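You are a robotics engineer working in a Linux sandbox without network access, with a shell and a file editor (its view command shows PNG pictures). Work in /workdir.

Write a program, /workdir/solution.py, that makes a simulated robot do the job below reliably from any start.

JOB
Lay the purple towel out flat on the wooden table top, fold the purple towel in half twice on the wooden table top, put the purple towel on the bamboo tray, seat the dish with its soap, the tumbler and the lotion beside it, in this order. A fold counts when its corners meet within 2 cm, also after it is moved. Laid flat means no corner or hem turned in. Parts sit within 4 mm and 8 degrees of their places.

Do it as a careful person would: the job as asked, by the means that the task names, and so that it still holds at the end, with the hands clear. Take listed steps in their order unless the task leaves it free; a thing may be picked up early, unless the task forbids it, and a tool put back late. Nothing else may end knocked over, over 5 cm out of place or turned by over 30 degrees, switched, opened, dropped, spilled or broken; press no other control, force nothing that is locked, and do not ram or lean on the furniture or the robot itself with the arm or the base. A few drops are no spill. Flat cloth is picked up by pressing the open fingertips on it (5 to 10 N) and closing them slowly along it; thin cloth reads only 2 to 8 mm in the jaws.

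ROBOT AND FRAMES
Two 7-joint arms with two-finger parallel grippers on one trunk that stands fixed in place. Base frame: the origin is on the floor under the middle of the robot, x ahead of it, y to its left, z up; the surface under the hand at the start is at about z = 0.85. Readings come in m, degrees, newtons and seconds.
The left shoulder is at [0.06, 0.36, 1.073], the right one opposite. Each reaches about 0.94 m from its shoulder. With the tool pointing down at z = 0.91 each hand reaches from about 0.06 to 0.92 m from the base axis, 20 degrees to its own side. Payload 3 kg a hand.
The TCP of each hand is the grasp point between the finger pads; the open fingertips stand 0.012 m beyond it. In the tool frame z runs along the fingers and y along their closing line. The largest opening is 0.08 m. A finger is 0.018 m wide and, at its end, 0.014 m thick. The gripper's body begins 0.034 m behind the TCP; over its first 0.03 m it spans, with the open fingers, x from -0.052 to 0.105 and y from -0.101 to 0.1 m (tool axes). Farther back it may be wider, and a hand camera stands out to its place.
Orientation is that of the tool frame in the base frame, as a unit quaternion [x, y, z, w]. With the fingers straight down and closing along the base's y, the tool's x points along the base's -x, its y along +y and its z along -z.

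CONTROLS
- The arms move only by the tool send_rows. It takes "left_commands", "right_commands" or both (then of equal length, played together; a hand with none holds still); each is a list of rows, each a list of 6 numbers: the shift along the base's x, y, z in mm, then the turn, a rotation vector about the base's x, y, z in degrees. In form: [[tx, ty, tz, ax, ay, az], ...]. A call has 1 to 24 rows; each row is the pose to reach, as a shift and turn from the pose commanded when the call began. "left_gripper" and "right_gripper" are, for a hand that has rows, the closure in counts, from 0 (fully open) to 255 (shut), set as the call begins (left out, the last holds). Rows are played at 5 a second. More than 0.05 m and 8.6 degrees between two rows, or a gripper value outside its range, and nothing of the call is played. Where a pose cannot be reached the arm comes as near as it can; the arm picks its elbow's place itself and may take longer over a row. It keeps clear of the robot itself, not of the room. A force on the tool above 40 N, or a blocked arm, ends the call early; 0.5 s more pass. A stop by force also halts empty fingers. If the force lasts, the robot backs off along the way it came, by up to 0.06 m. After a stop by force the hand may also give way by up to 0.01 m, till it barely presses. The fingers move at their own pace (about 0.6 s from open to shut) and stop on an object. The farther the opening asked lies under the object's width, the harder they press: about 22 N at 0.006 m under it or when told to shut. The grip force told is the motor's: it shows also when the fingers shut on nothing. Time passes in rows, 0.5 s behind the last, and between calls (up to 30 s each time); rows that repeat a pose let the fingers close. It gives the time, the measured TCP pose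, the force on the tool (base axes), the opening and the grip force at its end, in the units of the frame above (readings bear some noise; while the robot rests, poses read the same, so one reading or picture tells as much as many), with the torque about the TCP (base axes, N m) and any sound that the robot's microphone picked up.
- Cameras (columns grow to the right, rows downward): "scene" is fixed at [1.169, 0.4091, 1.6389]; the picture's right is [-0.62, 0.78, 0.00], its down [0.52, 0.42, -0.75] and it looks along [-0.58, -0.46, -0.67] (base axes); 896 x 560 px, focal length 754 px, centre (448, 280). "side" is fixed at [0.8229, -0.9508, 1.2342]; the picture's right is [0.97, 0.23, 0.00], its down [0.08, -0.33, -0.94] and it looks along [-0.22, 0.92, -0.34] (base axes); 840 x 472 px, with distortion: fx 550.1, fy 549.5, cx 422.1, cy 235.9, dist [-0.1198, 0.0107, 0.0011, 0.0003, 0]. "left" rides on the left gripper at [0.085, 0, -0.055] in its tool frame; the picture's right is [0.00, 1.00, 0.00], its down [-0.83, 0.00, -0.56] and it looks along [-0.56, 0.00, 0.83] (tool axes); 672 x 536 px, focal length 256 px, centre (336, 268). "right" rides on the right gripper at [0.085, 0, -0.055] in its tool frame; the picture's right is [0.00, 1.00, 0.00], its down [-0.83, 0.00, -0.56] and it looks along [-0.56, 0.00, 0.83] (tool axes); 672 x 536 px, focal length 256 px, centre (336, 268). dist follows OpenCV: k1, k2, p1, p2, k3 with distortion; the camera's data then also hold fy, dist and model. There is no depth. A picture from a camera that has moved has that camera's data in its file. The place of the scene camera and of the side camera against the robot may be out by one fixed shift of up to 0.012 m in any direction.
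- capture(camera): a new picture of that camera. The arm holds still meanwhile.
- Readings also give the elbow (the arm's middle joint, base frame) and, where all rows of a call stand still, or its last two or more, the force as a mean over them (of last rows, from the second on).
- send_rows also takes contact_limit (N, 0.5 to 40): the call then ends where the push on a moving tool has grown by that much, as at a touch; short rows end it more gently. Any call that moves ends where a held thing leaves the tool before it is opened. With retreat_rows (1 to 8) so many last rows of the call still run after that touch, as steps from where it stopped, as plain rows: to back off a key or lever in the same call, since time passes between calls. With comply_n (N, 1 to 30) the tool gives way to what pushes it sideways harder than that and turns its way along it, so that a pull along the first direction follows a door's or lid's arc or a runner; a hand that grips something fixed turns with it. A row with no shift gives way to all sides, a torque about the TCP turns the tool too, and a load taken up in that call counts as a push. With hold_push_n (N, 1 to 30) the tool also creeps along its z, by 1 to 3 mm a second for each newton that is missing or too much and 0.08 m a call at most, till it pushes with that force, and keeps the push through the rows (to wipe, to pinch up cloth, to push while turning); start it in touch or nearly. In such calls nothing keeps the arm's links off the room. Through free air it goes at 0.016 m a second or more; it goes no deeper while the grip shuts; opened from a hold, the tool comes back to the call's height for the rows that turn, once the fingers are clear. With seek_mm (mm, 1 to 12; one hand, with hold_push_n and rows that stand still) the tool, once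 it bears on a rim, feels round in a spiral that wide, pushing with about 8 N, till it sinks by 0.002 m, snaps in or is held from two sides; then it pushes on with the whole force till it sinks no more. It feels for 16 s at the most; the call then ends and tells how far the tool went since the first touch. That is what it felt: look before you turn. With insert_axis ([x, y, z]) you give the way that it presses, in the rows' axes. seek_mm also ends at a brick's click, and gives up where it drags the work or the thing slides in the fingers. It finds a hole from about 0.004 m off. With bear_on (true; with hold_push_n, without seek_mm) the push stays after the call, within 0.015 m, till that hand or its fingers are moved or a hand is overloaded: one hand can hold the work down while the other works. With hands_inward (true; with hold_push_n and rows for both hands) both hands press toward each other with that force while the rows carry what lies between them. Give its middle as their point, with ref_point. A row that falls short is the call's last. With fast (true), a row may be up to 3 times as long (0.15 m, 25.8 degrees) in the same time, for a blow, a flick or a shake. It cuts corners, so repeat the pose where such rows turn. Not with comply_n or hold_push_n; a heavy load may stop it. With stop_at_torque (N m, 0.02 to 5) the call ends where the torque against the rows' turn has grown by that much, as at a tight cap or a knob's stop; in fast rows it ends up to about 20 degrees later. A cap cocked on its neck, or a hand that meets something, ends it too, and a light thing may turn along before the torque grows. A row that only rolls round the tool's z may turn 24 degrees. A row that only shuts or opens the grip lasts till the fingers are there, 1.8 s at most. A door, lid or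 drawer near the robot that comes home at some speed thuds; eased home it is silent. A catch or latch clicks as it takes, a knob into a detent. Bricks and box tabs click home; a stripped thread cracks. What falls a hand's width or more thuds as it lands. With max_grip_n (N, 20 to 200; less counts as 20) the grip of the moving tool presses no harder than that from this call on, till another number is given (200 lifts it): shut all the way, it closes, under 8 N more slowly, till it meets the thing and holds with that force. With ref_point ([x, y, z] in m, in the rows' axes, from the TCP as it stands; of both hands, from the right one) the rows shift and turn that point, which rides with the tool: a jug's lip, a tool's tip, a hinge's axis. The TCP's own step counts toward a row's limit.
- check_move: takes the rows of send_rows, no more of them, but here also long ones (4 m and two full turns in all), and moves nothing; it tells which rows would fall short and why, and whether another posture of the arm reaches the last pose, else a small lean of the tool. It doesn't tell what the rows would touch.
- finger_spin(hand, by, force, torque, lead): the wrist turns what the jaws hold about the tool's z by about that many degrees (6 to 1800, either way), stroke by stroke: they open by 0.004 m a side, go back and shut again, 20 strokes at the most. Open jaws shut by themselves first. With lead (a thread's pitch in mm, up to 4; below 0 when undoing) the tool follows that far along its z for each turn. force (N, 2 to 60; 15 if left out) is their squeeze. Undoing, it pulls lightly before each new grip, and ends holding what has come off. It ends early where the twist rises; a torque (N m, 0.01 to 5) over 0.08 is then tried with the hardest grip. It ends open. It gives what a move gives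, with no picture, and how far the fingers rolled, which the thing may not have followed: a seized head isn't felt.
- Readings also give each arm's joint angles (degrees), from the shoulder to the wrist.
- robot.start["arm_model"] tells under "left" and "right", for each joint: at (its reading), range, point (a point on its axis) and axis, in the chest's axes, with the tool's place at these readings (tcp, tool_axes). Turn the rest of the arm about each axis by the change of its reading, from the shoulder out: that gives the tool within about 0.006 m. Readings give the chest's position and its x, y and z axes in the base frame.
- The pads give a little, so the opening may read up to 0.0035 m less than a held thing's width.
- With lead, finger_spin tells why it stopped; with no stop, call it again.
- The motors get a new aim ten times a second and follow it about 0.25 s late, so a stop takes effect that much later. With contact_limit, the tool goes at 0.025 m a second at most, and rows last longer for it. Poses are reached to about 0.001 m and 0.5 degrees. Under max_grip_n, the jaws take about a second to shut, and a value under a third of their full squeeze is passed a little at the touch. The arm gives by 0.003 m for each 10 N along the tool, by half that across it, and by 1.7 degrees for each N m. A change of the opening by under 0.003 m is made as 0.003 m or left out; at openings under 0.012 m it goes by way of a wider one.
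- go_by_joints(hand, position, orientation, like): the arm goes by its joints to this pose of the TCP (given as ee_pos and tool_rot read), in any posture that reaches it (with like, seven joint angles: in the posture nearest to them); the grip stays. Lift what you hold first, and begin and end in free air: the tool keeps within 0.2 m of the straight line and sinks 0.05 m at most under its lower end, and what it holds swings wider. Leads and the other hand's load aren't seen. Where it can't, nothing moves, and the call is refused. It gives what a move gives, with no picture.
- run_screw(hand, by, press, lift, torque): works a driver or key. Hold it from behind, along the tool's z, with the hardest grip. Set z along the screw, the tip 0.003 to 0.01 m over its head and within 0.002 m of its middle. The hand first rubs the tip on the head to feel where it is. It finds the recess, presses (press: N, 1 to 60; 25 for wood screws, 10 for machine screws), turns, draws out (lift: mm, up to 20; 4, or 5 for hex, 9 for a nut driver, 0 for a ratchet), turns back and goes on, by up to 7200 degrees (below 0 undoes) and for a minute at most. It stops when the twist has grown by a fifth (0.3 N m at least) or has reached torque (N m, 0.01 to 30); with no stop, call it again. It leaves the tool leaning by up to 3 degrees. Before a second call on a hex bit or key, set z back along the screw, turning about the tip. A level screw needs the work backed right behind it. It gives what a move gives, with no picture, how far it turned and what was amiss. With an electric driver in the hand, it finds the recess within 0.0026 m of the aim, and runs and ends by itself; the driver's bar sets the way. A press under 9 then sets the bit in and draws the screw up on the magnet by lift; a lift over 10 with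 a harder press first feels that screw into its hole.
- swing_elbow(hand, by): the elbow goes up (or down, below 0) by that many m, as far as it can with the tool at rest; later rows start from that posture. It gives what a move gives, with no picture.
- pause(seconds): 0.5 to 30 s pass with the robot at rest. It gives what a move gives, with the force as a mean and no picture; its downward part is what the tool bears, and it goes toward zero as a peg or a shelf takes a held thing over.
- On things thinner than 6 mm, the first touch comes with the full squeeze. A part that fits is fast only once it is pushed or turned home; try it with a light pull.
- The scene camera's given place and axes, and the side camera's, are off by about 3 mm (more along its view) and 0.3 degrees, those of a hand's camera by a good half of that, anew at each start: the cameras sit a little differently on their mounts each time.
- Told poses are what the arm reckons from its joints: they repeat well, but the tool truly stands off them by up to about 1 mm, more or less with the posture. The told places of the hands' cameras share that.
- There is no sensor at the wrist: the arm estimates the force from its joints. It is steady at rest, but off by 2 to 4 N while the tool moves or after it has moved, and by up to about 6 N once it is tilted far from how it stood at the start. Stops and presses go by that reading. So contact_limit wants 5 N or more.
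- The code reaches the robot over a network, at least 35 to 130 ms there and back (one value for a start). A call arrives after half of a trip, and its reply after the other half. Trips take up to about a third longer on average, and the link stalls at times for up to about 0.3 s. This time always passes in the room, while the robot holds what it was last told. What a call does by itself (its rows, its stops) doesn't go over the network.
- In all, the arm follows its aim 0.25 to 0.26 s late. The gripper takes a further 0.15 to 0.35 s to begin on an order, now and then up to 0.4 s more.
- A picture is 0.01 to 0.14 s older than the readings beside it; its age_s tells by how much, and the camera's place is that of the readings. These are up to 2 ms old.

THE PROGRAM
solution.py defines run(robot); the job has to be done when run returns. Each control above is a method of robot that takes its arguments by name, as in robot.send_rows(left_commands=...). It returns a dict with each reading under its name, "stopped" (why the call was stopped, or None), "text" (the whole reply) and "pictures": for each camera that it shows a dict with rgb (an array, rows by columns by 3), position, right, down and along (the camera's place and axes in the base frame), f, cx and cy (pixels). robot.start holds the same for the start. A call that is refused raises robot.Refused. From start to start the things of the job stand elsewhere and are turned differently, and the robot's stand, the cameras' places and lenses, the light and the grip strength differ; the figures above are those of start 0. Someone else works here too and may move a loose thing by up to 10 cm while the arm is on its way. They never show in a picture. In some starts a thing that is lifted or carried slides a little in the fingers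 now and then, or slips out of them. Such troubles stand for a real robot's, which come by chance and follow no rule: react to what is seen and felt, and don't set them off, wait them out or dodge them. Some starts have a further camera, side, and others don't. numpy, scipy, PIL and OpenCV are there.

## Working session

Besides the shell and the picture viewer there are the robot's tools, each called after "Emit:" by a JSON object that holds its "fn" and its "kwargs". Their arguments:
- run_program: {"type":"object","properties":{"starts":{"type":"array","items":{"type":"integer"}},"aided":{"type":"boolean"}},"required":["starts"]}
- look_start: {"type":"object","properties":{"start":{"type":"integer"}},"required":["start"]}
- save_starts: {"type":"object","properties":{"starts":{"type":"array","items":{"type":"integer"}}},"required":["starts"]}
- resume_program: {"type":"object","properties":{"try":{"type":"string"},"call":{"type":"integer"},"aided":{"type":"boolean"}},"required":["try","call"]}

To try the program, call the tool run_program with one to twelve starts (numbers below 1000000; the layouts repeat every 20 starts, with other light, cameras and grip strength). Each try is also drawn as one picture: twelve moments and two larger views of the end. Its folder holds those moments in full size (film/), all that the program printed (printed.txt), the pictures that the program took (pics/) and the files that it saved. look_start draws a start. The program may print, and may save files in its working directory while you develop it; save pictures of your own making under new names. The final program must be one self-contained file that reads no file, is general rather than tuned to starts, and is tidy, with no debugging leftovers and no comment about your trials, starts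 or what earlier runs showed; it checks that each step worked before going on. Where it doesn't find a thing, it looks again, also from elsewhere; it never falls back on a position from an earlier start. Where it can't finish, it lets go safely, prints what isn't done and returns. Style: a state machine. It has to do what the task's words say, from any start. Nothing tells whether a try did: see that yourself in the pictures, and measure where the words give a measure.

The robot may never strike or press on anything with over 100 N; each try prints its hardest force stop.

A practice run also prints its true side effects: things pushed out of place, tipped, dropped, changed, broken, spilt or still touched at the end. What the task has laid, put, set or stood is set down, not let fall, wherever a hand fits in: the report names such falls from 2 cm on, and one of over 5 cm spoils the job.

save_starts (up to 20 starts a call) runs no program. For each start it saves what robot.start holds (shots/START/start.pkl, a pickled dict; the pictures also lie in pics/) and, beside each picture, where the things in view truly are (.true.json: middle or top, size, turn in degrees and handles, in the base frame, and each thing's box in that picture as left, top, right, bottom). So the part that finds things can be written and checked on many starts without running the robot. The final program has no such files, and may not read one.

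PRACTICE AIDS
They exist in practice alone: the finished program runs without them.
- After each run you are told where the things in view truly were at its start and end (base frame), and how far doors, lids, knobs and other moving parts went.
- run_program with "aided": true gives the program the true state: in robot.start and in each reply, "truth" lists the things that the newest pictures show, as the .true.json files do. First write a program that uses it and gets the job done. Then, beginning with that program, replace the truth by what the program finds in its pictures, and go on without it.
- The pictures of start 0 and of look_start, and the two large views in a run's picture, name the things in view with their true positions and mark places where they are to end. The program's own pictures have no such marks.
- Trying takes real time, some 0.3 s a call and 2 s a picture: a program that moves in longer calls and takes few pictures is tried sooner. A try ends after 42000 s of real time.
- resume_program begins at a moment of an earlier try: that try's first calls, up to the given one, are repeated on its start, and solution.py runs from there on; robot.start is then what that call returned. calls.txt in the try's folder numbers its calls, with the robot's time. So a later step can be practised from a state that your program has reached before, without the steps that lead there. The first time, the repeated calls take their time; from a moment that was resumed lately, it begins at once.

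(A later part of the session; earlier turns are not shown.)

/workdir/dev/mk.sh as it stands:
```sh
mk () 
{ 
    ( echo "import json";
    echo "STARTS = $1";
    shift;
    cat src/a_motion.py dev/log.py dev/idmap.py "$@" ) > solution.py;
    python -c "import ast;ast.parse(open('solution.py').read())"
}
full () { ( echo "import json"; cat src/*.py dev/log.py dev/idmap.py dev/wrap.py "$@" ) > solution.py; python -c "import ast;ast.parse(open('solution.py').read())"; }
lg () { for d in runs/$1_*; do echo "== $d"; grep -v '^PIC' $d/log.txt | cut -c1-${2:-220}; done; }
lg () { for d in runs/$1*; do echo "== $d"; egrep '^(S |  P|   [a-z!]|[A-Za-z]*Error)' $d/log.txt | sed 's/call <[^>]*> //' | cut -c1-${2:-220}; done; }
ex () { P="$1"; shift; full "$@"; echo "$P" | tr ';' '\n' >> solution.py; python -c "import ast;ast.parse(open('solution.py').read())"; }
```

```bash
cd /workdir && sed -n 400,770p src/f_job.py
```

```text
        views = self.see_from_both_sides(0.18, self.lane, 1)
        towel = self.towel
        self.depth = dict.fromkeys(BOTH, TOWEL_LENGTH - 0.003)
        if not towel.lies_open:
            raise StepFailed("the towel did not open")
        if towel.corners[:, 0].min() < self.edge:
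            self.draw_to(-0.035, 1)
            return self.check_flat
        full_size = towel.area > 0.91 * TOWEL_AREA and towel.measures(TOWEL_LENGTH, TOWEL_WIDTH, 0.025)
        if full_size and not towel.stands_up(views, LAYER):
            self.done("lay the towel flat")
            return self.fold_once
        self.depth = {hand: towel.hem(FAR)[hand][0] - towel.hem(NEAR)[hand][0] for hand in BOTH}
        return self.turn_over if self.smoothed else self.smooth_towel

    def smooth_towel(self):
        """Drawing the towel back pulls out rucks at its far corners."""
        self.draw_to(-0.008, 1)
        self.smoothed = True
        return self.check_flat

    def turn_over(self):
        """Lays the towel out anew, held by its near hem."""
        self.take_near_hem(1, 0.16)
        self.lay_out()
        self.let_hem_down(BOTH, AHEAD)
        self.smoothed = False
        return self.check_flat

    def fold_once(self):
        self.fold_over(TOWEL_LENGTH, 1)
        if not self.towel.measures(TOWEL_LENGTH / 2, TOWEL_WIDTH, 0.02):
            raise StepFailed("the first fold is not even")
        self.done("fold it once")
        return self.turn_strip

    def turn_strip(self):
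        """Turns the strip so that one of its ends stands out over the table's edge."""
        edge, y = self.edge, self.near_lane
        start = {LEFT: Pose(self.towel.centre, 2 * LAYER, bearing(self.towel.ahead))}
        self.arms.move({**at_height(start, 0.085), RIGHT: Pose(vec(edge + 0.11, self.lane - 0.33), 0.18, 90)})
        self.hover(start, FULL_OPENING, 2 * LAYER)
        pivot, end = vec(edge + 0.195, y + 0.07), vec(edge + TOWEL_WIDTH / 2 - OVERHANG[2] - 0.002, y)
        way = [Pose(pivot, 0, -25), Pose(pivot, 0, -65), Pose(end + [0.04, 0], 0, -92), Pose(end, 0, -92)]
        self.slide(start, [{LEFT: pose} for pose in way], FULL_OPENING)
        self.see_from_both_sides(0.12, y, 2)
        if not self.towel.measures(TOWEL_WIDTH, TOWEL_LENGTH / 2, 0.035):
            raise StepFailed("the strip did not turn")
        return self.fold_twice

    def fold_twice(self):
        self.fold_over(TOWEL_WIDTH, 2)
        if not self.towel.measures(TOWEL_WIDTH / 2, TOWEL_LENGTH / 2, 0.025):
            raise StepFailed("the second fold is not even")
        self.done("fold it twice")
        return self.draw_packet

    def draw_packet(self):
        """Turns and slides the packet till the open end with its corners stands out over the table's edge."""
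        edge, y, towel = self.edge, self.near_lane, self.towel
        pivot, end = vec(edge + 0.135, y + 0.03), vec(edge + max(towel.size) / 2 - OVERHANG[4], y + 0.01)
        turn = [Pose(pivot, 0, 60), Pose(pivot, 0, -2)] if towel.size[0] < towel.size[1] else []
        start = {RIGHT: Pose(towel.centre, 4 * LAYER, bearing(towel.ahead) + 90 * bool(turn))}
        self.arms.move({LEFT: Pose(vec(edge + 0.16, y + 0.28), 0.17, -90), **at_height(start, 0.1)})
        self.hover(start, FULL_OPENING, 3 * LAYER)
        self.slide(start, [{RIGHT: pose} for pose in (*turn, Pose(end, 0, -2))], FULL_OPENING)
        self.see_towel({RIGHT: Pose(vec(edge + 0.04, y), 0.15, 45)}, 3 * LAYER)
        arrived = all(abs(out - OVERHANG[4]) < 0.012 for out in self.overhang(4).values())
        return self.carry_towel if arrived and self.towel.size[0] > self.towel.size[1] else self.draw_packet

    def over_bay(self, ahead, height, lean=0, beside=0.0):
        """The right hand over the bay, with its jaws closing along the tray's x."""
        xy = self.tray.of([*(Tray.BAY + [ahead, beside]), 0])[:2]
        return Pose(xy, height, self.tray.yaw + 90, lean * heading(self.tray.yaw))

    def carry_towel(self):
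        """Takes all layers near the corners and draws the packet into the bay over the far wall, which combs it."""
        arms, edge = self.arms, self.edge

        def stations(path):
            return [reachable({RIGHT: self.over_bay(*step, beside=-0.009)}) for step in path]

        x, y = np.mean(list(self.towel.hem(NEAR).values()), axis=0) - [0, 0.015]
        self.scoop({RIGHT: vec(x, y)}, NO_TOE, 4)
        arms.move({RIGHT: Pose(vec(edge + 0.03, y), 0.08, 90, 35 * AHEAD)},
                  {RIGHT: Pose(vec(edge + 0.11, y), 0.21, 90, 20 * AHEAD)}, step=0.02)
        arms.move(stations(INTO_BAY)[0], step=0.03)
        self.check_held([RIGHT])
        self.find_tray(self.look(RIGHT))
        arms.move(*stations(INTO_BAY[1:]), step=0.015)
        arms.stay([RIGHT], jaws=0.06)
        arms.move(*stations(OUT_OF_BAY), step=0.02)
        return self.check_bay

    def check_bay(self):
        view, = self.see_towel({RIGHT: self.over_bay(0, 0.17)}, 4 * LAYER)
        self.find_tray(view)
        if np.any(abs(np.sort(self.towel.size) - [TOWEL_WIDTH / 2, TOWEL_LENGTH / 2]) > 0.05):
            print("the folds have come apart")
            self.todo = STEPS[1:]
            return None
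        local = self.tray.turn.inv().apply(lift(self.towel.border, 0) - self.tray.origin)[:, :2] - Tray.BAY
        off_centre = np.linalg.norm(local.min(axis=0) + local.max(axis=0)) / 2
        if np.all(abs(local) < Tray.BAY_SIZE / 2 + 0.01) and off_centre < 0.02:
            self.done("put it on the tray")
            return self.find_item
        return self.centre_packet

    def centre_packet(self):
        start = reachable({RIGHT: Pose(self.towel.centre, Tray.FLOOR + 4 * LAYER, self.tray.yaw + 90)})
        self.hover(start, FULL_OPENING, 4 * LAYER)
        self.slide(start, [{RIGHT: self.over_bay(0, 0)}], FULL_OPENING)
        return self.check_bay

    # ------------------------------------------------------------ handling the goods

    @property
    def item(self):
        """The one that is next to be seated."""
        return GOODS[-len(self.todo)]

    def seat_of(self, item):
        if item is SOAP:
            dish = self.places.get(DISH)
            xy = dish.xy if dish and self.is_seated(DISH, dish) else self.seat_of(DISH).xy
            return Place.upright(xy, Tray.FLOOR + RIB_HEIGHT, self.tray.yaw)
        spot = {DISH: Tray.DISH_SEAT, TUMBLER: Tray.TUMBLER_SEAT, LOTION: Tray.LOTION_SEAT}[item]
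        return Place.upright(self.tray.of([*spot, 0])[:2], Tray.FLOOR, self.tray.yaw)

    def is_seated(self, item, place, leniency=1):
        seat = self.seat_of(item)
        turn = 0 if item.is_round else abs(wrap(place.yaw - seat.yaw, 180))
        return max(np.linalg.norm(place.origin - seat.origin) / 0.0035, turn / 6) < leniency

    def blocks(self, but=()):
        others = [Block.around(item, place) for item, place in self.places.items() if item not in but]
        return tray_blocks(self.tray) + others

    def go_over(self, pose, height, **options):
        """Takes the right hand there without going below that height; by the joints if one comes to its end."""
        arms, goal = self.arms, reachable({RIGHT: pose})
        over = [at_height({RIGHT: end}, height) for end in (arms.pose[RIGHT], pose) if end.height < height - 0.005]
        if arms.try_move(*over, goal, **options):
            return
        if arms.reply["stopped"]:
            raise StepFailed(arms.reply["stopped"])
        arms.try_move(at_height({RIGHT: arms.pose[RIGHT]}, 0.22))
        arms.untwist(RIGHT, within_reach(RIGHT, pose.at(0.22)))
        arms.move(goal, **options)

    def take(self, grasp):
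        """Grips the item and notes its place in the tool's axes."""
        arms, item = self.arms, grasp.item
        place = self.places[item]
        pose = grasp.pose(place, grasp.pick_yaw)
        over = max(place.height + item.size[2] + 0.03, pose.height + 0.045)
        self.go_over(pose.at(over), 0.12, jaws=grasp.width + 0.02)
        view = self.look(RIGHT)
        place = follow(item, place, view)
        if not place:
            raise StepFailed(f"the {item.name} is no longer there")
        place = standing_place(item, place, [view, self.overview])
        pose = grasp.pose(place, grasp.pick_yaw)
        above = replace(grasp, above_foot=item.size[2] + 0.02).pose(place, grasp.pick_yaw)
        arms.move(reachable({RIGHT: above}), jaws=grasp.width + grasp.gap)
        arms.try_move({RIGHT: pose}, step=0.02, contact_limit=8)
        if arms.pose[RIGHT].height > pose.height + 0.003:
            self.failed_grasps.append(grasp)
            raise StepFailed(f"the hand met something over the {item.name}")
        arms.stay([RIGHT], 2, jaws=0)
        if abs(arms.opening(RIGHT) - grasp.width + 0.001) > 0.004:
            arms.stay([RIGHT], jaws=max(grasp.width + grasp.gap, arms.opening(RIGHT) + 0.004))
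            self.failed_grasps.append(grasp)
            raise StepFailed(f"the jaws did not close on the {item.name}")
        del self.places[item]
        self.grasp = grasp
        spin = math.radians(arms.pose[RIGHT].yaw - place.yaw) if item.is_round else 0
        self.note_held(place.nudged(vec(0, 0, 0, 0, 0, spin)))

    def note_held(self, place):
        """The jaws centre what they hold, so only its place along the pads is taken from the picture."""
        pose = self.arms.pose[RIGHT]
        inward = pose.rotation.inv()
        self.held = Place(inward.apply(place.origin - pose.point) * [1, 0, 1], inward * place.turn)

    def check_grasp(self):
        """The item may have slid down till the jaws hold a narrower part of it; the hand then rises by as much."""
        arms, old = self.arms, self.grasp
        fitting = [grasp for grasp in grasps_of(old.item) if grasp.turn == old.turn
                   and grasp.above_foot >= old.above_foot and abs(arms.opening(RIGHT) - grasp.width) < 0.006]
        if not fitting:
            raise StepFailed(f"the {old.item.name} slipped out")
        self.grasp = replace(old, above_foot=fitting[0].above_foot, width=fitting[0].width)
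        slid = self.grasp.above_foot - old.above_foot
        if slid:
            self.held = self.held.nudged(vec(0, 0, -slid, 0, 0, 0))
            arms.move(arms.raised([RIGHT], slid))

    def holding(self):
        pose = self.arms.pose[RIGHT]
        return Place(in_hand(pose, self.held.origin), pose.rotation * self.held.turn)

    def pose_for(self, place, near_yaw):
        """The tool's pose that brings what it holds to this place."""
        turn = place.turn * self.held.turn.inv()
        return Pose.measured(place.origin - turn.apply(self.held.origin), turn.as_quat(), near_yaw)

    def carry_to(self, pose):
        """Carries the held item there, as low as the things on the way allow."""
        load = np.vstack([hand_points(self.grasp.width), self.held.of(np.vstack(self.grasp.item.parts))])
        height = passing_height(self.arms.pose[RIGHT].moved(up=0.02), pose, load, self.blocks())
        self.go_over(pose, height, step=0.03)

    def lower_to(self, goal):
        """Lowers the held item till it stands; True if it got all the way down."""
        self.arms.try_move({RIGHT: goal.moved(up=-0.004)}, step=0.004, contact_limit=5)
        return self.is_down(goal)

    def is_down(self, goal):
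        return self.arms.pose[RIGHT].height < goal.height + 0.0018

    def release(self):
        arms = self.arms
        arms.stay([RIGHT], jaws=self.grasp.width + NARROW_GAP)
        arms.move(arms.raised([RIGHT], 0.03), at_height({RIGHT: arms.pose[RIGHT]}, 0.125), step=0.03)

    # ------------------------------------------------------------ the goods

    def find_item(self):
        """Looks over both trays, and from other places too if the next item isn't seen standing."""
        item, y = self.item, self.tray.xy[1]
        grid = Grid(vec(self.edge - 0.04, y - 0.35), vec(self.edge + 0.42, y + 0.36), 0.003)
        for shape in (item, TOPPLED.get(item)):
            self.places.pop(shape, None)
        seated = [place.xy for other, place in self.places.items()
                  if item is not SOAP and other in GOODS[:GOODS.index(item)]]
        views = []
        for x, beside, height in ((0.13, -0.06, 0.22), (0.09, -0.16, 0.28), (0.09, 0.14, 0.28), (0.22, 0.0, 0.26)):
            self.go_over(Pose(vec(self.edge + x, y + beside), height), 0.13, jaws=FULL_OPENING)
            self.overview = self.look(RIGHT)
            views.append(self.overview)
            self.find_tray(self.overview)
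            for other in GOODS[GOODS.index(item):]:
                place = locate(other, self.overview, grid, seated)[1]
                if place:
                    self.places[other] = place
            if item in self.places:
                return self.check_seat if self.is_seated(item, self.places[item]) else self.take_item
        if item in TOPPLED:
            sightings = [locate(TOPPLED[item], view, grid, seated) for view in views]
            for _, rough in sorted(sightings, key=lambda sighting: -sighting[0]):
                if rough and self.see_toppled(TOPPLED[item], rough, seated):
                    return self.stand_up
        raise StepFailed(f"the {item.name} is not to be seen")

    def see_toppled(self, item, rough, taken):
        """Looks closely from off one end; True if the item lies there."""
        yaw = wrap(rough.yaw, 180, 45)
        self.go_over(Pose(rough.xy - 0.03 * heading(yaw), 0.13, yaw), 0.13)
        self.overview = self.look(RIGHT)
        score, place = locate(item, self.overview, Grid(rough.xy - 0.05, rough.xy + 0.05, 0.002), taken)
        if place and item is TOPPLED[TUMBLER]:
            place = with_ends_told(place, self.overview)
        if score < 0.35 or not place:
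            return False
        self.places[item] = place
        return True

    def stand_up(self):
        """A toppled item is first laid on the bare table. There it is taken aslant and swung upright."""
        arms, item = self.arms, TOPPLED[self.item]
        place, spot = self.places[item], Place.upright((self.edge + 0.13, self.tray.xy[1] + 0.25), 0, 130)
        if np.linalg.norm(place.xy - spot.xy) > 0.03 or abs(wrap(place.yaw - spot.yaw)) > 20:
            self.take(plan_grasp(item, place, spot, self.blocks([item]), self.failed_grasps))
            goal = self.pose_for(spot, 40)
            self.carry_to(goal.moved(up=0.015))
            self.lower_to(goal)
            self.release()
            return self.find_item
        self.take(replace(grasps_of(item)[0], pitch=20, pick_yaw=spot.yaw, gap=WIDE_GAP))
        upright = spot.turn * Rotation.from_euler("y", 90, degrees=True)
        goal = self.pose_for(Place(spot.origin - upright.apply([TOPPLED_GRIP, 0, item.size[2] / 2]), upright), spot.yaw)
        arms.move(arms.raised([RIGHT], 0.06), {RIGHT: goal.moved(up=0.03)}, {RIGHT: goal.moved(up=0.012)}, step=0.03)
        self.lower_to(goal)
        arms.stay([RIGHT], 2, jaws=self.grasp.width + 0.02)
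        back = goal.moved(0.05 * heading(spot.yaw), 0.02)
        arms.move({RIGHT: back}, reachable({RIGHT: Pose(back.xy, 0.16, spot.yaw)}), step=0.03)
        return self.find_item

    def take_item(self):
        item = self.item
        blocks = self.blocks((item, DISH) if item is SOAP else (item,))
        self.take(plan_grasp(item, self.places[item], self.seat_of(item), blocks, self.failed_grasps))
        return self.put_item

    def put_item(self):
        """Looks at the seat and at the item in the jaws, and lowers it; if it lands on the rim, again."""
        arms, item = self.arms, self.item
        rim = {DISH: 0.006, SOAP: 0.009, TUMBLER: 0.008, LOTION: 0.014}[item]
        self.carry_to(self.grasp.pose(self.seat_of(item), self.grasp.seat_yaw).moved(up=rim + 0.008))
        for attempt in range(4):
            self.check_grasp()
            view = self.look(RIGHT)
            self.tray = fit(TRAY, self.tray, [view], on_level(0.003, 0.01), (4, 3, 2))[0]
            seen, met = held_place(item, view, self.holding(), 0.002 if attempt else 0.0004)
            if met > 0.44 and (np.linalg.norm(seen.origin - self.holding().origin) > 0.003 or attempt):
                self.note_held(seen)
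            seat, yaw = self.seat_of(item), self.holding().yaw
            yaw = yaw if item.is_round else wrap(seat.yaw, 180, yaw)
            goal = self.pose_for(Place.upright(seat.xy, seat.height, yaw), arms.pose[RIGHT].yaw)
            arms.move({RIGHT: goal.moved(up=rim + 0.003)}, dwell=1)
            if not self.lower_to(goal) and item in (DISH, TUMBLER) and attempt:
                arms.stay([RIGHT], 3, hold_push_n=8, seek_mm=4, insert_axis=[0, 0, -1])
            if self.is_down(goal):
                break
            arms.move({RIGHT: goal.moved(up=rim + 0.008)})
        else:
            self.lower_to(goal)
        self.release()
        self.rubbed_in = False
        return self.check_seat

    def rub_dish_in(self):
        """Moves the dish round its seat under the fingertips, so that a side that rests on the rim drops in."""
        yaw, seat = self.arms.pose[RIGHT].yaw, self.seat_of(DISH)
        over_ribs = Tray.FLOOR + RIB_HEIGHT + 0.007
        start, end = (self.grasp.pose(place, yaw).at(over_ribs) for place in (self.places[DISH], seat))
        self.go_over(start.at(0.07), 0.1, jaws=0, dwell=3)
        way = [end, *(end.moved(0.0028 * heading(angle)) for angle in range(-30, 391, 30)), end, end]
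        self.slide({RIGHT: start}, [{RIGHT: pose} for pose in way], 0)
        self.rubbed_in = True
        return self.check_seat

    def check_seat(self):
        item, yaw = self.item, self.arms.pose[RIGHT].yaw
        self.go_over(Pose(self.seat_of(item).xy + 0.04 * heading(yaw), 0.135, yaw), 0.12, jaws=FULL_OPENING)
        view = self.look(RIGHT)
        self.find_tray(view)
        place, met, _ = fit(item, self.seat_of(item), [view], item.slack(0.004, 0.1, 0.0005), (4, 3, 2))
        if met < 0.45:
            raise StepFailed(f"the {item.name} is not in its place")
        self.places[item] = place
        if item is DISH and not self.rubbed_in and self.is_seated(item, place, 3):
            return self.rub_dish_in
        if not self.is_seated(item, place):
            print(f"the {item.name} does not sit right")
            self.overview = view
            return self.take_item
        self.done("seat the " + item.name)
        return self.find_item if self.todo else self.review

    def review(self):
        """A last look: what was put in place must still be there."""
        self.go_over(Pose(self.tray.xy - [0.03, 0.03], 0.2), 0.13)
        view = self.look(RIGHT)
        self.find_tray(view)
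        for item in (SOAP, TUMBLER, LOTION):
            seat = self.seat_of(item)
            if item.likeness(view, seat.origin[None], seat.yaw)[0] < 0.1:
                self.todo = STEPS[STEPS.index("seat the " + item.name):]
                return self.find_item
        return None


def run(robot):
    job = Job(robot)
    job.run(job.survey)
```

```bash
cd /workdir && cat src/d_towel.py; cat dev/wrap.py dev/log.py | head -120
```

```text
# ---------------------------------------------------------------- the towel in the pictures

TOWEL_LENGTH, TOWEL_WIDTH = 0.36, 0.3
TOWEL_AREA = TOWEL_LENGTH * TOWEL_WIDTH
NEAR, FAR = -1, 1


@dataclass(frozen=True)
class Outline:
    """The towel from above. Ahead is the one of its two axes that lies closer to x."""
    border: np.ndarray
    area: float
    whole: bool

    @property
    def ahead(self):
        return heading(wrap(cv2.minAreaRect(self.border.astype(np.float32))[2], 90))

    def corner(self, far, left):
        """The outermost point toward a corner; far and left are 1 or -1."""
        out = self.border @ (far * self.ahead + left * left_of(self.ahead))
        return self.border[out > out.max() - 0.001].mean(axis=0)

    @property
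    def corners(self):
        """Near right, far right, far left, near left."""
        return np.array([self.corner(*signs) for signs in ((-1, -1), (1, -1), (1, 1), (-1, 1))])

    @property
    def centre(self):
        return np.array(cv2.minAreaRect(self.border.astype(np.float32))[0])

    @property
    def size(self):
        return vec(np.ptp(self.border @ self.ahead), np.ptp(self.border @ left_of(self.ahead)))

    @property
    def sides(self):
        """The lengths of the right, far, left and near sides."""
        return np.linalg.norm(self.corners - np.roll(self.corners, -1, 0), axis=1)

    @property
    def lies_open(self):
        """True if at least one side is unfolded to its whole length."""
        return self.area > 0.7 * TOWEL_AREA or self.area > 0.55 * TOWEL_AREA and self.size.max() > TOWEL_LENGTH - 0.03

    def measures(self, depth, width, tolerance, either_way=False):
        """True if the sides that run ahead have this depth and the others this width."""
        fits = np.all(abs(self.sides - [depth, width] * 2) < tolerance)
        return bool(fits) or either_way and self.measures(width, depth, tolerance)

    def hem(self, end):
        """For each hand, the point just inside its corner on the hem at the NEAR or FAR end."""
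        ys = {RIGHT: self.corner(end, -1)[1] + 0.022, LEFT: self.corner(end, 1)[1] - 0.024}
        return {hand: vec(end * np.max(end * self.border[abs(self.border[:, 1] - y) < 0.005, 0]), y)
                for hand, y in ys.items()}

    def meeting_point(self, end, layers):
        """The point of a hem that a fold lays on the other hem's, and the way across that hem.

        A towel that is folded once has all its corners on the right.
        """
        right, left = self.corner(end, -1), self.corner(end, 1)
        if layers == 1:
            return (right + left) / 2, -left_of(unit(left - right))
        return right, unit(self.corners[[1, 2]].sum(axis=0) - self.corners[[0, 3]].sum(axis=0))

    def moved(self, by):
        return replace(self, border=self.border + by)

    def widened(self, by):
        """The border, moved outward by this much."""
        loop = self.border[::5]
        away = outward(np.roll(loop, -3, 0) - np.roll(loop, 3, 0) + 1e-9)
        return loop + by * away * np.sign(np.sum(away * (loop - self.centre)))

    def still_there(self, views, height, table_edge_x):
        """True if these close views show cloth just inside the outline and none well outside it."""
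        for by in (-0.012, 0.03):
            points = lift(self.widened(by), height)
            points = points[points[:, 0] > table_edge_x + 0.01]
            close = [points[view.sees(points) & (np.linalg.norm(points - view.position, axis=1) < 0.24)]
                     for view in views]
            purple = np.concatenate([view.at("purple", some) > 0.5 for view, some in zip(views, close)])
            if len(purple) > 20 and np.mean(purple == (by < 0)) < 0.85:
                return False
        return True

    def stands_up(self, views, height):
        """True if one of the views shows cloth well outside the outline, as where a corner is raised."""
        outside = lift(self.widened(0.014), height)
        return any(np.sum(view.sees(outside) & (view.at("purple", outside) > 0.5)) >= 2 for view in views)


def towel_outline(views, grid, height):
    """The largest purple patch; each spot is judged by the camera that is most nearly over it."""
    points = grid.points(height)
    weights = [view.sees(points) / np.linalg.norm(points - view.position, axis=-1) ** 8 for view in views]
    purple = sum(w * view.at("purple", points) for w, view in zip(weights, views)) / (sum(weights) + 1e-9)
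    patch = cv2.morphologyEx((purple > 0.5).astype(np.uint8), cv2.MORPH_OPEN, np.ones((2, 2), np.uint8), anchor=(0, 0))
    contours = cv2.findContours(((purple > 0.5) & (cv2.dilate(patch, np.ones((5, 5), np.uint8)) > 0)).astype(np.uint8),
                                cv2.RETR_EXTERNAL, cv2.CHAIN_APPROX_NONE)[0]
    if not contours:
        return None
    cells = max(contours, key=cv2.contourArea)
    area = cv2.contourArea(cells) * grid.cell ** 2
    if area < 0.008:
        return None
    cells = cells[:, 0, ::-1]
    unknown = ndimage.maximum_filter(sum(weights) == 0, 5, mode="constant", cval=True)
    return Outline(grid.xy(cells), area, not unknown[cells[:, 0], cells[:, 1]].any())


def best_path(gain):
    """The column in each row that gives the greatest sum, moving one column a row at most."""
    totals = [gain[0]]
    for row in gain[1:]:
        totals.append(row + ndimage.maximum_filter1d(totals[-1], 3))
    path = [int(totals[-1].argmax())]
    for total in totals[-2::-1]:
        low = max(0, path[-1] - 1)
        path.append(low + int(total[low:path[-1] + 2].argmax()))
    return np.array(path[::-1])


def top_hem(view, outline, height):
    """Points along the free hem on top of the bundle, right to left. It casts a shadow on its far side."""
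    ahead, left = outline.ahead, left_of(outline.ahead)
    along, across = np.arange(-0.19, 0.19, 0.002), np.arange(-0.09, 0.09, 0.001)
    xy = outline.centre + along[:, None, None] * left + across[None, :, None] * ahead
    light, purple = view.at("light", lift(xy, height)), view.at("purple", lift(xy, height)) > 0.5
    inside = ndimage.binary_erosion(ndimage.binary_closing(purple, np.ones((3, 5))), np.ones((1, 7)))
    share = np.cumsum(purple, axis=1) / np.maximum(purple.sum(axis=1, keepdims=True), 1)
    step = -ndimage.gaussian_filter(light, (1.2, 1.0), order=(0, 1))
    gain = np.where(inside & (share > 0.45), np.clip(step, 0, 0.04), 0)
    path = best_path(gain)
    rows = np.arange(len(path))
    on_top = np.flatnonzero(purple[rows, np.maximum(path - 5, 0)])
    evidence = gain[rows, path]
    if len(on_top) < 100 or np.mean(evidence[on_top] > 0.01) < 0.5:
        return None
    curve = np.polyfit(along, across[path], 4, w=evidence)
    line = outline.centre + along[:, None] * left + np.polyval(curve, along)[:, None] * ahead
    return line[view.at("purple", lift(line - 0.004 * ahead, height)) > 0.5]


# ---------------------------------------------------------------- dev wrapper
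import traceback, time as _time
def print(*a): log('  P', *a)
Place.tilt = property(lambda self: math.degrees(math.acos(min(1.0, self.turn.apply([0, 0, 1])[2]))))
_N = [0]; _TAG = ['start']
_look = Job.look
def _pic(self, hand):
    self.arms.come_to_rest(); r = self.robot.capture(camera=hand); _N[0] += 1
    a = self.arms.reply
    log('PIC', _N[0], _TAG[0], hand, 'open', '%.4f' % self.arms.opening(hand), json.dumps(dict(tcp=list(map(float, a[hand + '_ee_pos'])), q=list(map(float, a[hand + '_tool_rot'])), mount=list(map(float, self.mount[hand])), truth=r.get('truth', []))))
    self.last_truth = r
    for t in r.get('truth', []): self.seen[t['name']] = t
    v = View(r['pictures'][hand], self.arms.pose[hand], self.arms.opening(hand), self.mount[hand], self.wood[hand]); self.wood[hand] = v.wood
    return v
Job.look = _pic
Job.seen = {}
def towel_line(job):
    t = job.seen.get('purple towel')
    if not t or 'own_corners' not in t: return ''
    c = np.array(t['own_corners']); d = lambda i, j: np.linalg.norm(c[i] - c[j])
    return 'c0 %s rel %s d01 %.0f d32 %.0f max %.0f' % (mm(c[0] - [job.edge or 0, 0, TABLE_Z]), [mm(c[k] - c[0]) for k in (1, 2, 3)], 1000 * d(0, 1), 1000 * d(3, 2), 1000 * max(d(i, j) for i in range(4) for j in range(4))) + ' xy %.0f' % (1000 * max(np.linalg.norm((c[i] - c[j])[:2]) for i in range(4) for j in range(4))) + ' top %.0f open %.2f' % (1000 * t['top_z'] - 850, t['lies_open']) + (' sides %s' % mm(job.towel.sides) if job.towel else '')
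def goods_line(job):
    out = []
    for it, n in ((DISH, 'ribbed soap dish'), (SOAP, 'guest soap'), (TUMBLER, 'teal tumbler'), (LOTION, 'guest lotion bottle')):
        t, tr = job.seen.get(n), job.seen.get('bamboo guest tray')
        if t and tr: out.append('%s %s y%.0f' % (it.name, m1(np.array(t['centre']) - [*tr['centre'][:2], TABLE_Z]), t['yaw']))
    return ' | '.join(out)
def _state(name):
    f = getattr(Job, name)
    def g(self):
        _TAG[0] = name; t0 = self.arms.reply['time']; ok = False
        try:
            r = f(self); ok = True
            return r
        finally:
            log('S', name, 'ok' if ok else 'FAIL', 't%.0f-%.0f' % (t0, self.arms.reply['time']), goods_line(self) if name in GOODS_STATES else towel_line(self), 'J', *[np.round(self.arms.reply[h + '_joint angles']).astype(int).tolist() for h in BOTH])
    g.__name__ = name
    setattr(Job, name, g)
GOODS_STATES = ('find_item', 'stand_up', 'take_item', 'put_item', 'check_seat', 'review', 'rub_dish_in')
for _n in ('survey', 'bring_towel', 'spread_towel', 'fold_once', 'turn_strip', 'fold_twice', 'draw_packet', 'carry_towel', 'size_up', 'check_flat', 'smooth_towel', 'turn_over', 'check_bay', 'centre_packet') + GOODS_STATES: _state(_n)
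_pinch = Job.pinch
def _lp(self, grips, jaws, force, *a, **k):
    r = _pinch(self, grips, jaws, force, *a, **k); log('   pinch', jaws, [m1(self.arms.opening(h)) for h in grips]); return r
Job.pinch = _lp
def _after(name, f):
    g = getattr(Job, name)
    def h(self, *a, **k):
        try: return g(self, *a, **k)
        finally: log('   ' + name, f(self))
    setattr(Job, name, h)
_ops = lambda j: [m1(j.arms.opening(h)) for h in BOTH]
_after('pinch_top_layer', _ops)
_after('scoop', lambda j: '%s hem %s %s J %s' % (_ops(j), [mm(list(j.overhang(n).values())) for n in (1, 2)], towel_line(j), [np.round(j.arms.reply[h + '_joint angles']).astype(int).tolist() for h in BOTH]))
_after('draw_to', lambda j: mm(list(j.overhang(2).values())))
_after('take', lambda j: '%s F %s' % (m1(j.arms.opening(RIGHT)), j.arms.reply['right_grasp_force']))
_pg = plan_grasp
def plan_grasp(*a):
    g = _pg(*a); log('   grasp', g.item.name, 'h', g.above_foot, 'p', g.pitch, '%.0f>%.0f' % (g.pick_yaw, g.seat_yaw), 'gap', g.gap); return g
_hp = held_place
def held_place(item, view, expected, *a):
    p, met = _hp(item, view, expected, *a); log('   held', item.name, 'met %.2f' % met, 'off', m1(p.origin - expected.origin), 'tilt %.1f' % p.tilt); return p, met
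_lt = Job.lower_to
def _llt(self, goal):
    r = _lt(self, goal); log('   lower', m1(self.arms.pose[RIGHT].point - goal.point), r); return r
Job.lower_to = _llt
def run(robot):
    job = Job(robot); log('start', start_id(robot))
    try: job.run(job.survey)
    except Exception: log(traceback.format_exc())
    log('cpu %.0f' % _time.process_time())


def log(*a):
    with open('log.txt', 'a') as f: f.write(' '.join(str(x) for x in a) + '\n')
def mm(v): return np.round(np.array(v) * 1000).astype(int).tolist()
def m1(v): return np.round(np.array(v) * 1000, 1).tolist()
def truth(r, name):
    for t in r.get('truth', []):
        if t['name'] == name: return t
_send = Arms.send
def _logged(self, rows, jaws=None, **o):
    ok = _send(self, rows, jaws, **o)
    if not ok: log('   !!', 't%.0f' % self.reply['time'], (self.reply['stopped'] or '')[:90], [l[:200] for l in self.reply['text'].split('\n') if 'out of reach' in l])
    return ok
Arms.send = _logged
```

```bash
cd /workdir && source dev/mk.sh && full dev/t9.py && wc -l solution.py
```

```text
1876 solution.py
```

Emit:
{"fn": "run_program", "kwargs": {"starts": [1,3,7,8,9,11,0], "aided": true}}

```text
start 1: the program ran to its end; ended at 164 s after 130 calls; force stops 0; side effects: none; picture: runs/050_start1/film.png
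truly, at the start (base frame, m): purple towel middle [0.501, 0.351, 0.862], its own corners [[0.514, 0.209, 0.853], [0.521, 0.206, 0.871], [0.54, 0.489, 0.878], [0.466, 0.497, 0.853]], 31% lying open; wooden table top top [0.835, -0.15, 0.85], turned -90.0 degrees; bamboo tray top [0.715, -0.166, 0.856], turned -90.0 degrees; ribbed soap dish middle [0.516, -0.126, 0.864], turned -2.0 degrees; guest soap middle [0.513, -0.23, 0.867], turned -57.0 degrees; teal tumbler middle [0.51, -0.312, 0.894], turned -92.0 degrees; guest lotion bottle middle [0.508, -0.378, 0.894], turned -92.0 degrees; guest goods tray middle [0.512, -0.238, 0.854], turned -92.0 degrees; bamboo guest tray middle [0.715, -0.22, 0.863], turned -90.0 degrees; pink tablet middle [0.78, 0.464, 0.857], turned 90.0 degrees; orange tablet middle [0.759, 0.485, 0.857], turned 90.0 degrees; worn brush head middle [0.948, 0.15, 1.043], turned -90.0 degrees; foundation brush middle [0.86, 0.307, 0.857], turned 87.0 degrees; tablet dish middle [0.78, 0.485, 0.857], turned 90.0 degrees; yellow tablet middle [0.801, 0.485, 0.857], turned 90.0 degrees; white tablet middle [0.78, 0.506, 0.857], turned 90.0 degrees
truly, at the end (base frame, m): purple towel middle [0.501, 0.351, 0.862], its own corners [[0.514, 0.209, 0.853], [0.521, 0.206, 0.871], [0.54, 0.489, 0.878], [0.466, 0.497, 0.853]], 31% lying open; wooden table top top [0.835, -0.15, 0.85], turned -90.0 degrees; bamboo tray top [0.715, -0.166, 0.856], turned -90.0 degrees; ribbed soap dish middle [0.647, -0.328, 0.865], turned -90.0 degrees; guest soap middle [0.647, -0.328, 0.877], turned -90.0 degrees; teal tumbler middle [0.734, -0.329, 0.895], turned -91.0 degrees; guest lotion bottle middle [0.804, -0.328, 0.895], turned -92.0 degrees; bamboo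 guest tray middle [0.715, -0.22, 0.863], turned -90.0 degrees; guest goods tray middle [0.512, -0.238, 0.854], turned -92.0 degrees; nail lamp start button middle [1.017, -0.401, 0.958], slid to -0.0 (shut 0.0, open 0.003); nail lamp middle [1.05, -0.365, 0.903], turned -90.0 degrees; battery charger middle [1.045, -0.165, 0.869], turned -90.0 degrees; tweezers leg middle [0.777, -0.613, 0.858], turned to -0.0 degrees (shut 6.0, open 0.0); tweezers middle [0.783, -0.615, 0.858], turned -88.0 degrees; battery tester button middle [1.028, -0.054, 0.874], slid to -0.0 (shut 0.0, open 0.003); battery tester middle [1.02, -0.035, 0.867], turned -90.0 degrees
truly, parts that move: nail lamp start button slides from 0 (shut) to 3 (open) mm: -0 at the start, -0 to -0 on the way, -0 at the end; tweezers leg turns from 6 (shut) to 0 (open) degrees: -0 at the start, -0 to -0 on the way, -0 at the end; battery tester button slides from 0 (shut) to 3 (open) mm: -0 at the start, -0 to -0 on the way, -0 at the end

start 3: the program ran to its end; ended at 175 s after 129 calls; force stops 0; side effects: none; picture: runs/050_start3/film.png
truly, at the start (base frame, m): purple towel middle [0.565, 0.33, 0.862], its own corners [[0.61, 0.194, 0.853], [0.617, 0.193, 0.871], [0.572, 0.473, 0.877], [0.498, 0.464, 0.853]], 31% lying open; wooden table top top [0.835, -0.2, 0.85], turned -90.0 degrees; bamboo tray top [0.715, -0.216, 0.856], turned -90.0 degrees; ribbed soap dish middle [0.519, -0.174, 0.864], turned -2.0 degrees; guest soap middle [0.515, -0.278, 0.867], turned -57.0 degrees; teal tumbler middle [0.512, -0.36, 0.894], turned -92.0 degrees; guest lotion bottle middle [0.51, -0.426, 0.894], turned -92.0 degrees; guest goods tray middle [0.515, -0.286, 0.854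], turned -92.0 degrees; bamboo guest tray middle [0.715, -0.27, 0.863], turned -90.0 degrees; worn brush head middle [0.948, 0.1, 1.043], turned -90.0 degrees; toothbrush button middle [0.935, 0.1, 0.95], slid to -0.0 (shut 0.0, open 0.003); foundation brush middle [0.86, 0.257, 0.857], turned 87.0 degrees; pink tablet middle [0.78, 0.414, 0.857], turned 90.0 degrees; powder brush middle [0.9, 0.257, 0.86], turned 94.0 degrees; electric toothbrush middle [0.95, 0.1, 0.925], turned -90.0 degrees; orange tablet middle [0.759, 0.435, 0.857], turned 90.0 degrees
truly, at the end (base frame, m): purple towel middle [0.565, 0.33, 0.862], its own corners [[0.61, 0.194, 0.853], [0.617, 0.193, 0.871], [0.572, 0.473, 0.877], [0.498, 0.464, 0.853]], 31% lying open; wooden table top top [0.835, -0.2, 0.85], turned -90.0 degrees; bamboo tray top [0.713, -0.216, 0.856], turned -90.0 degrees; ribbed soap dish middle [0.643, -0.378, 0.865], turned -90.0 degrees; guest soap middle [0.643, -0.377, 0.877], turned -91.0 degrees; teal tumbler middle [0.731, -0.377, 0.895], turned -83.0 degrees; guest lotion bottle middle [0.799, -0.378, 0.895], turned -92.0 degrees; bamboo guest tray middle [0.712, -0.269, 0.863], turned -90.0 degrees; guest goods tray middle [0.515, -0.286, 0.854], turned -92.0 degrees; nail lamp start button middle [1.017, -0.451, 0.958], slid to -0.0 (shut 0.0, open 0.003); nail lamp middle [1.05, -0.415, 0.903], turned -90.0 degrees; battery charger middle [1.045, -0.215, 0.869], turned -90.0 degrees; tweezers leg middle [0.777, -0.663, 0.858], turned to -0.0 degrees (shut 6.0, open 0.0); tweezers middle [0.783, -0.665, 0.858], turned -88.0 degrees; orange tablet middle [0.759, 0.435, 0.857], turned 90.0 degrees; pink tablet middle [0.78, 0.414, 0.857], turned 90.0 degrees
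truly, parts that move: toothbrush button slides from 0 (shut) to 3 (open) mm: -0 at the start, -0 to -0 on the way, -0 at the end; nail lamp start button slides from 0 (shut) to 3 (open) mm: -0 at the start, -0 to -0 on the way, -0 at the end; tweezers leg turns from 6 (shut) to 0 (open) degrees: -0 at the start, -0 to -0 on the way, -0 at the end

start 7: the program ran to its end; ended at 303 s after 250 calls; force stops 0; side effects: none; picture: runs/050_start7/film.png
truly, at the start (base frame, m): purple towel middle [0.584, 0.321, 0.862], its own corners [[0.658, 0.198, 0.853], [0.665, 0.199, 0.871], [0.56, 0.462, 0.877], [0.49, 0.437, 0.853]], 31% lying open; wooden table top top [0.835, -0.25, 0.85], turned -90.0 degrees; bamboo tray top [0.715, -0.266, 0.856], turned -90.0 degrees; ribbed soap dish middle [0.494, -0.233, 0.864], turned 3.0 degrees; guest soap middle [0.501, -0.337, 0.867], turned -52.0 degrees; teal tumbler middle [0.506, -0.419, 0.894], turned -87.0 degrees; guest lotion bottle middle [0.51, -0.484, 0.894], turned -87.0 degrees; guest goods tray middle [0.501, -0.345, 0.854], turned -87.0 degrees; bamboo guest tray middle [0.715, -0.32, 0.863], turned -90.0 degrees; orange tablet middle [0.759, 0.385, 0.857], turned 90.0 degrees; pink tablet middle [0.78, 0.364, 0.857], turned 90.0 degrees
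truly, at the end (base frame, m): purple towel middle [0.584, 0.321, 0.862], its own corners [[0.658, 0.198, 0.853], [0.665, 0.199, 0.871], [0.56, 0.462, 0.877], [0.49, 0.437, 0.853]], 31% lying open; wooden table top top [0.835, -0.25, 0.85], turned -90.0 degrees; bamboo tray top [0.715, -0.266, 0.856], turned -90.0 degrees; ribbed soap dish middle [0.647, -0.427, 0.865], turned 90.0 degrees; guest soap middle [0.648, -0.426, 0.877], turned -91.0 degrees; teal tumbler middle [0.71, -0.866, 0.081], turned 2.0 degrees; guest lotion bottle middle [0.51, -0.484, 0.894], turned -87.0 degrees; bamboo guest tray middle [0.715, -0.32, 0.863], turned -90.0 degrees; guest goods tray middle [0.501, -0.345, 0.854], turned -87.0 degrees; orange tablet middle [0.759, 0.385, 0.857], turned 90.0 degrees; nail lamp start button middle [1.017, -0.501, 0.958], slid to -0.0 (shut 0.0, open 0.003); pink tablet middle [0.78, 0.364, 0.857], turned 90.0 degrees
truly, parts that move: nail lamp start button slides from 0 (shut) to 3 (open) mm: -0 at the start, -0 to -0 on the way, -0 at the end; tweezers leg turns from 6 (shut) to 0 (open) degrees: -0 at the start, -0 to -0 on the way, -0 at the end; uv sanitizer start button slides from 0 (shut) to 3 (open) mm: -0 at the start, -0 to -0 on the way, -0 at the end; uv sanitizer lid turns from 0 (shut) to 105 (open) degrees: -0 at the start, -0 to -0 on the way, -0 at the end

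start 8: the program ran to its end; ended at 154 s after 115 calls; force stops 0; side effects: none; picture: runs/050_start8/film.png
truly, at the start (base frame, m): purple towel middle [0.601, 0.437, 0.862], its own corners [[0.604, 0.294, 0.853], [0.611, 0.291, 0.871], [0.65, 0.571, 0.878], [0.577, 0.585, 0.853]], 31% lying open; wooden table top top [0.835, -0.15, 0.85], turned -90.0 degrees; bamboo tray top [0.715, -0.167, 0.856], turned -90.0 degrees; ribbed soap dish middle [0.515, -0.108, 0.864], turned 0.0 degrees; guest soap middle [0.515, -0.212, 0.867], turned -55.0 degrees; teal tumbler middle [0.515, -0.294, 0.894], turned -90.0 degrees; guest lotion bottle middle [0.543, -0.358, 0.894], turned 152.0 degrees; guest goods tray middle [0.515, -0.22, 0.854], turned -90.0 degrees; bamboo guest tray middle [0.715, -0.22, 0.863], turned -90.0 degrees; foundation brush middle [0.86, 0.307, 0.857], turned 87.0 degrees; worn brush head middle [0.948, 0.15, 1.043], turned -90.0 degrees; pink tablet middle [0.78, 0.464, 0.857], turned 90.0 degrees; orange tablet middle [0.759, 0.485, 0.857], turned 90.0 degrees; toothbrush button middle [0.935, 0.15, 0.95], slid to -0.0 (shut 0.0, open 0.003); tablet dish middle [0.78, 0.485, 0.857], turned 90.0 degrees; powder brush middle [0.9, 0.307, 0.86], turned 94.0 degrees
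truly, at the end (base frame, m): purple towel middle [0.601, 0.437, 0.862], its own corners [[0.604, 0.294, 0.853], [0.611, 0.291, 0.871], [0.65, 0.571, 0.878], [0.577, 0.585, 0.853]], 31% lying open; wooden table top top [0.835, -0.15, 0.85], turned -90.0 degrees; bamboo tray top [0.715, -0.167, 0.856], turned -90.0 degrees; ribbed soap dish middle [0.647, -0.329, 0.865], turned -90.0 degrees; guest soap middle [0.647, -0.326, 0.877], turned -90.0 degrees; teal tumbler middle [0.735, -0.328, 0.895], turned -90.0 degrees; guest lotion bottle middle [0.802, -0.328, 0.895], turned 152.0 degrees; bamboo guest tray middle [0.715, -0.22, 0.863], turned -90.0 degrees; guest goods tray middle [0.515, -0.22, 0.854], turned -90.0 degrees; nail lamp start button middle [1.017, -0.401, 0.958], slid to -0.0 (shut 0.0, open 0.003); nail lamp middle [1.05, -0.365, 0.903], turned -90.0 degrees; battery charger middle [1.045, -0.165, 0.869], turned -90.0 degrees; tweezers leg middle [0.777, -0.614, 0.858], turned to -0.0 degrees (shut 6.0, open 0.0); tweezers middle [0.783, -0.615, 0.858], turned -88.0 degrees; battery tester button middle [1.028, -0.054, 0.874], slid to -0.0 (shut 0.0, open 0.003); battery tester middle [1.02, -0.035, 0.867], turned -90.0 degrees
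truly, parts that move: toothbrush button slides from 0 (shut) to 3 (open) mm: -0 at the start, -0 to -0 on the way, -0 at the end; nail lamp start button slides from 0 (shut) to 3 (open) mm: -0 at the start, -0 to -0 on the way, -0 at the end; tweezers leg turns from 6 (shut) to 0 (open) degrees: -0 at the start, -0 to -0 on the way, -0 at the end; battery tester button slides from 0 (shut) to 3 (open) mm: -0 at the start, -0 to -0 on the way, -0 at the end

start 9: the program ran to its end; ended at 163 s after 115 calls; force stops 0; side effects: none; picture: runs/050_start9/film.png
truly, at the start (base frame, m): purple towel middle [0.596, 0.427, 0.862], its own corners [[0.64, 0.291, 0.853], [0.647, 0.29, 0.871], [0.604, 0.57, 0.877], [0.53, 0.561, 0.853]], 31% lying open; wooden table top top [0.835, -0.15, 0.85], turned -90.0 degrees; bamboo tray top [0.715, -0.166, 0.856], turned -90.0 degrees; ribbed soap dish middle [0.506, -0.125, 0.864], turned -1.0 degrees; guest soap middle [0.505, -0.229, 0.867], turned -56.0 degrees; teal tumbler middle [0.504, -0.311, 0.894], turned -91.0 degrees; guest lotion bottle middle [0.503, -0.377, 0.894], turned -91.0 degrees; bamboo guest tray middle [0.715, -0.22, 0.863], turned -90.0 degrees; guest goods tray middle [0.505, -0.237, 0.854], turned -91.0 degrees; worn brush head middle [0.948, 0.15, 1.043], turned -90.0 degrees; toothbrush button middle [0.935, 0.15, 0.95], slid to -0.0 (shut 0.0, open 0.003)
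truly, at the end (base frame, m): purple towel middle [0.596, 0.427, 0.862], its own corners [[0.64, 0.291, 0.853], [0.647, 0.29, 0.871], [0.604, 0.57, 0.877], [0.53, 0.561, 0.853]], 31% lying open; wooden table top top [0.835, -0.15, 0.85], turned -90.0 degrees; bamboo tray top [0.715, -0.166, 0.856], turned -90.0 degrees; ribbed soap dish middle [0.649, -0.329, 0.865], turned -90.0 degrees; guest soap middle [0.647, -0.328, 0.877], turned 90.0 degrees; teal tumbler middle [0.734, -0.327, 0.895], turned -91.0 degrees; guest lotion bottle middle [0.802, -0.327, 0.895], turned -90.0 degrees; bamboo guest tray middle [0.715, -0.22, 0.863], turned -90.0 degrees; guest goods tray middle [0.505, -0.237, 0.854], turned -91.0 degrees; nail lamp start button middle [1.017, -0.401, 0.958], slid to -0.0 (shut 0.0, open 0.003); nail lamp middle [1.05, -0.365, 0.903], turned -90.0 degrees; battery charger middle [1.045, -0.165, 0.869], turned -90.0 degrees; tweezers leg middle [0.777, -0.613, 0.858], turned to -0.0 degrees (shut 6.0, open 0.0); tweezers middle [0.783, -0.615, 0.858], turned -88.0 degrees; battery tester button middle [1.028, -0.054, 0.874], slid to -0.0 (shut 0.0, open 0.003); battery tester middle [1.02, -0.035, 0.867], turned -90.0 degrees
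truly, parts that move: toothbrush button slides from 0 (shut) to 3 (open) mm: -0 at the start, -0 to -0 on the way, -0 at the end; nail lamp start button slides from 0 (shut) to 3 (open) mm: -0 at the start, -0 to -0 on the way, -0 at the end; tweezers leg turns from 6 (shut) to 0 (open) degrees: -0 at the start, -0 to -0 on the way, -0 at the end; battery tester button slides from 0 (shut) to 3 (open) mm: -0 at the start, -0 to -0 on the way, -0 at the end

start 11: the program ran to its end; ended at 250 s after 187 calls; force stops 0; side effects: none; picture: runs/050_start11/film.png
truly, at the start (base frame, m): purple towel middle [0.547, 0.232, 0.862], its own corners [[0.593, 0.096, 0.853], [0.601, 0.095, 0.871], [0.553, 0.375, 0.878], [0.479, 0.365, 0.853]], 31% lying open; wooden table top top [0.785, -0.3, 0.85], turned -90.0 degrees; bamboo tray top [0.665, -0.317, 0.856], turned -90.0 degrees; ribbed soap dish middle [0.467, -0.257, 0.864], turned -3.0 degrees; guest soap middle [0.461, -0.36, 0.867], turned -58.0 degrees; teal tumbler middle [0.457, -0.442, 0.894], turned -93.0 degrees; guest lotion bottle middle [0.453, -0.508, 0.894], turned -93.0 degrees; guest goods tray middle [0.461, -0.368, 0.854], turned -93.0 degrees; bamboo guest tray middle [0.665, -0.37, 0.863], turned -90.0 degrees; foundation brush middle [0.81, 0.157, 0.857], turned 87.0 degrees; pink tablet middle [0.73, 0.314, 0.857], turned 90.0 degrees; worn brush head middle [0.898, 0.0, 1.043], turned -90.0 degrees; orange tablet middle [0.709, 0.335, 0.857], turned 90.0 degrees; tablet dish middle [0.73, 0.335, 0.857], turned 90.0 degrees; toothbrush button middle [0.885, 0.0, 0.95], slid to -0.0 (shut 0.0, open 0.003); powder brush middle [0.85, 0.157, 0.86], turned 94.0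 degrees
truly, at the end (base frame, m): purple towel middle [0.547, 0.232, 0.862], its own corners [[0.593, 0.096, 0.853], [0.601, 0.095, 0.871], [0.553, 0.375, 0.878], [0.479, 0.365, 0.853]], 31% lying open; wooden table top top [0.785, -0.3, 0.85], turned -90.0 degrees; bamboo tray top [0.665, -0.317, 0.856], turned -90.0 degrees; ribbed soap dish middle [0.596, -0.477, 0.865], turned -89.0 degrees; guest soap middle [0.592, -0.478, 0.877], turned -89.0 degrees; teal tumbler middle [0.685, -0.478, 0.895], turned 101.0 degrees; guest lotion bottle middle [0.752, -0.478, 0.895], turned -93.0 degrees; bamboo guest tray middle [0.665, -0.37, 0.863], turned -90.0 degrees; guest goods tray middle [0.461, -0.368, 0.854], turned -93.0 degrees; nail lamp start button middle [0.967, -0.551, 0.958], slid to -0.0 (shut 0.0, open 0.003); orange tablet middle [0.709, 0.335, 0.857], turned 90.0 degrees; pink tablet middle [0.73, 0.314, 0.857], turned 90.0 degrees; white tablet middle [0.73, 0.356, 0.857], turned 90.0 degrees; tablet dish middle [0.73, 0.335, 0.857], turned 90.0 degrees; water jug middle [0.717, 0.5, 0.915], turned 180.0 degrees; yellow tablet middle [0.751, 0.335, 0.857], turned 90.0 degrees
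truly, parts that move: toothbrush button slides from 0 (shut) to 3 (open) mm: -0 at the start, -0 to -0 on the way, -0 at the end; nail lamp start button slides from 0 (shut) to 3 (open) mm: -0 at the start, -0 to -0 on the way, -0 at the end; tweezers leg turns from 6 (shut) to 0 (open) degrees: -0 at the start, -0 to -0 on the way, -0 at the end

start 0: the program ran to its end; ended at 159 s after 116 calls; force stops 0; side effects: none; picture: runs/050_start0/film.png
truly, at the start (base frame, m): purple towel middle [0.654, 0.28, 0.862], its own corners [[0.699, 0.144, 0.853], [0.707, 0.143, 0.871], [0.661, 0.422, 0.877], [0.587, 0.414, 0.853]], 31% lying open; wooden table top top [0.935, -0.3, 0.85], turned -90.0 degrees; bamboo tray top [0.815, -0.317, 0.856], turned -90.0 degrees; ribbed soap dish middle [0.608, -0.259, 0.864], turned 1.0 degrees; guest soap middle [0.611, -0.363, 0.867], turned -54.0 degrees; teal tumbler middle [0.613, -0.445, 0.894], turned -89.0 degrees; guest lotion bottle middle [0.591, -0.506, 0.894], turned -99.0 degrees; guest goods tray middle [0.611, -0.371, 0.854], turned -89.0 degrees; bamboo guest tray middle [0.815, -0.37, 0.863], turned -90.0 degrees; orange tablet middle [0.859, 0.335, 0.857], turned 90.0 degrees; pink tablet middle [0.88, 0.314, 0.857], turned 90.0 degrees
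truly, at the end (base frame, m): purple towel middle [0.654, 0.28, 0.862], its own corners [[0.699, 0.144, 0.853], [0.707, 0.143, 0.871], [0.661, 0.422, 0.877], [0.587, 0.414, 0.853]], 31% lying open; wooden table top top [0.935, -0.3, 0.85], turned -90.0 degrees; bamboo tray top [0.815, -0.316, 0.856], turned -90.0 degrees; ribbed soap dish middle [0.746, -0.479, 0.865], turned 90.0 degrees; guest soap middle [0.746, -0.48, 0.877], turned -90.0 degrees; teal tumbler middle [0.835, -0.478, 0.895], turned -88.0 degrees; guest lotion bottle middle [0.903, -0.478, 0.895], turned -105.0 degrees; bamboo guest tray middle [0.815, -0.37, 0.863], turned -90.0 degrees; guest goods tray middle [0.611, -0.371, 0.854], turned -89.0 degrees; nail lamp start button middle [1.117, -0.551, 0.958], slid to -0.0 (shut 0.0, open 0.003); nail lamp middle [1.15, -0.515, 0.903], turned -90.0 degrees; battery charger middle [1.145, -0.315, 0.869], turned -90.0 degrees; tweezers leg middle [0.877, -0.764, 0.858], turned to -0.0 degrees (shut 6.0, open 0.0); tweezers middle [0.883, -0.765, 0.858], turned -88.0 degrees; battery tester button middle [1.128, -0.204, 0.874], slid to -0.0 (shut 0.0, open 0.003); battery tester middle [1.12, -0.185, 0.867], turned -90.0 degrees
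truly, parts that move: nail lamp start button slides from 0 (shut) to 3 (open) mm: -0 at the start, -0 to -0 on the way, -0 at the end; tweezers leg turns from 6 (shut) to 0 (open) degrees: -0 at the start, -0 to -0 on the way, -0 at the end; battery tester button slides from 0 (shut) to 3 (open) mm: -0 at the start, -0 to -0 on the way, -0 at the end
```

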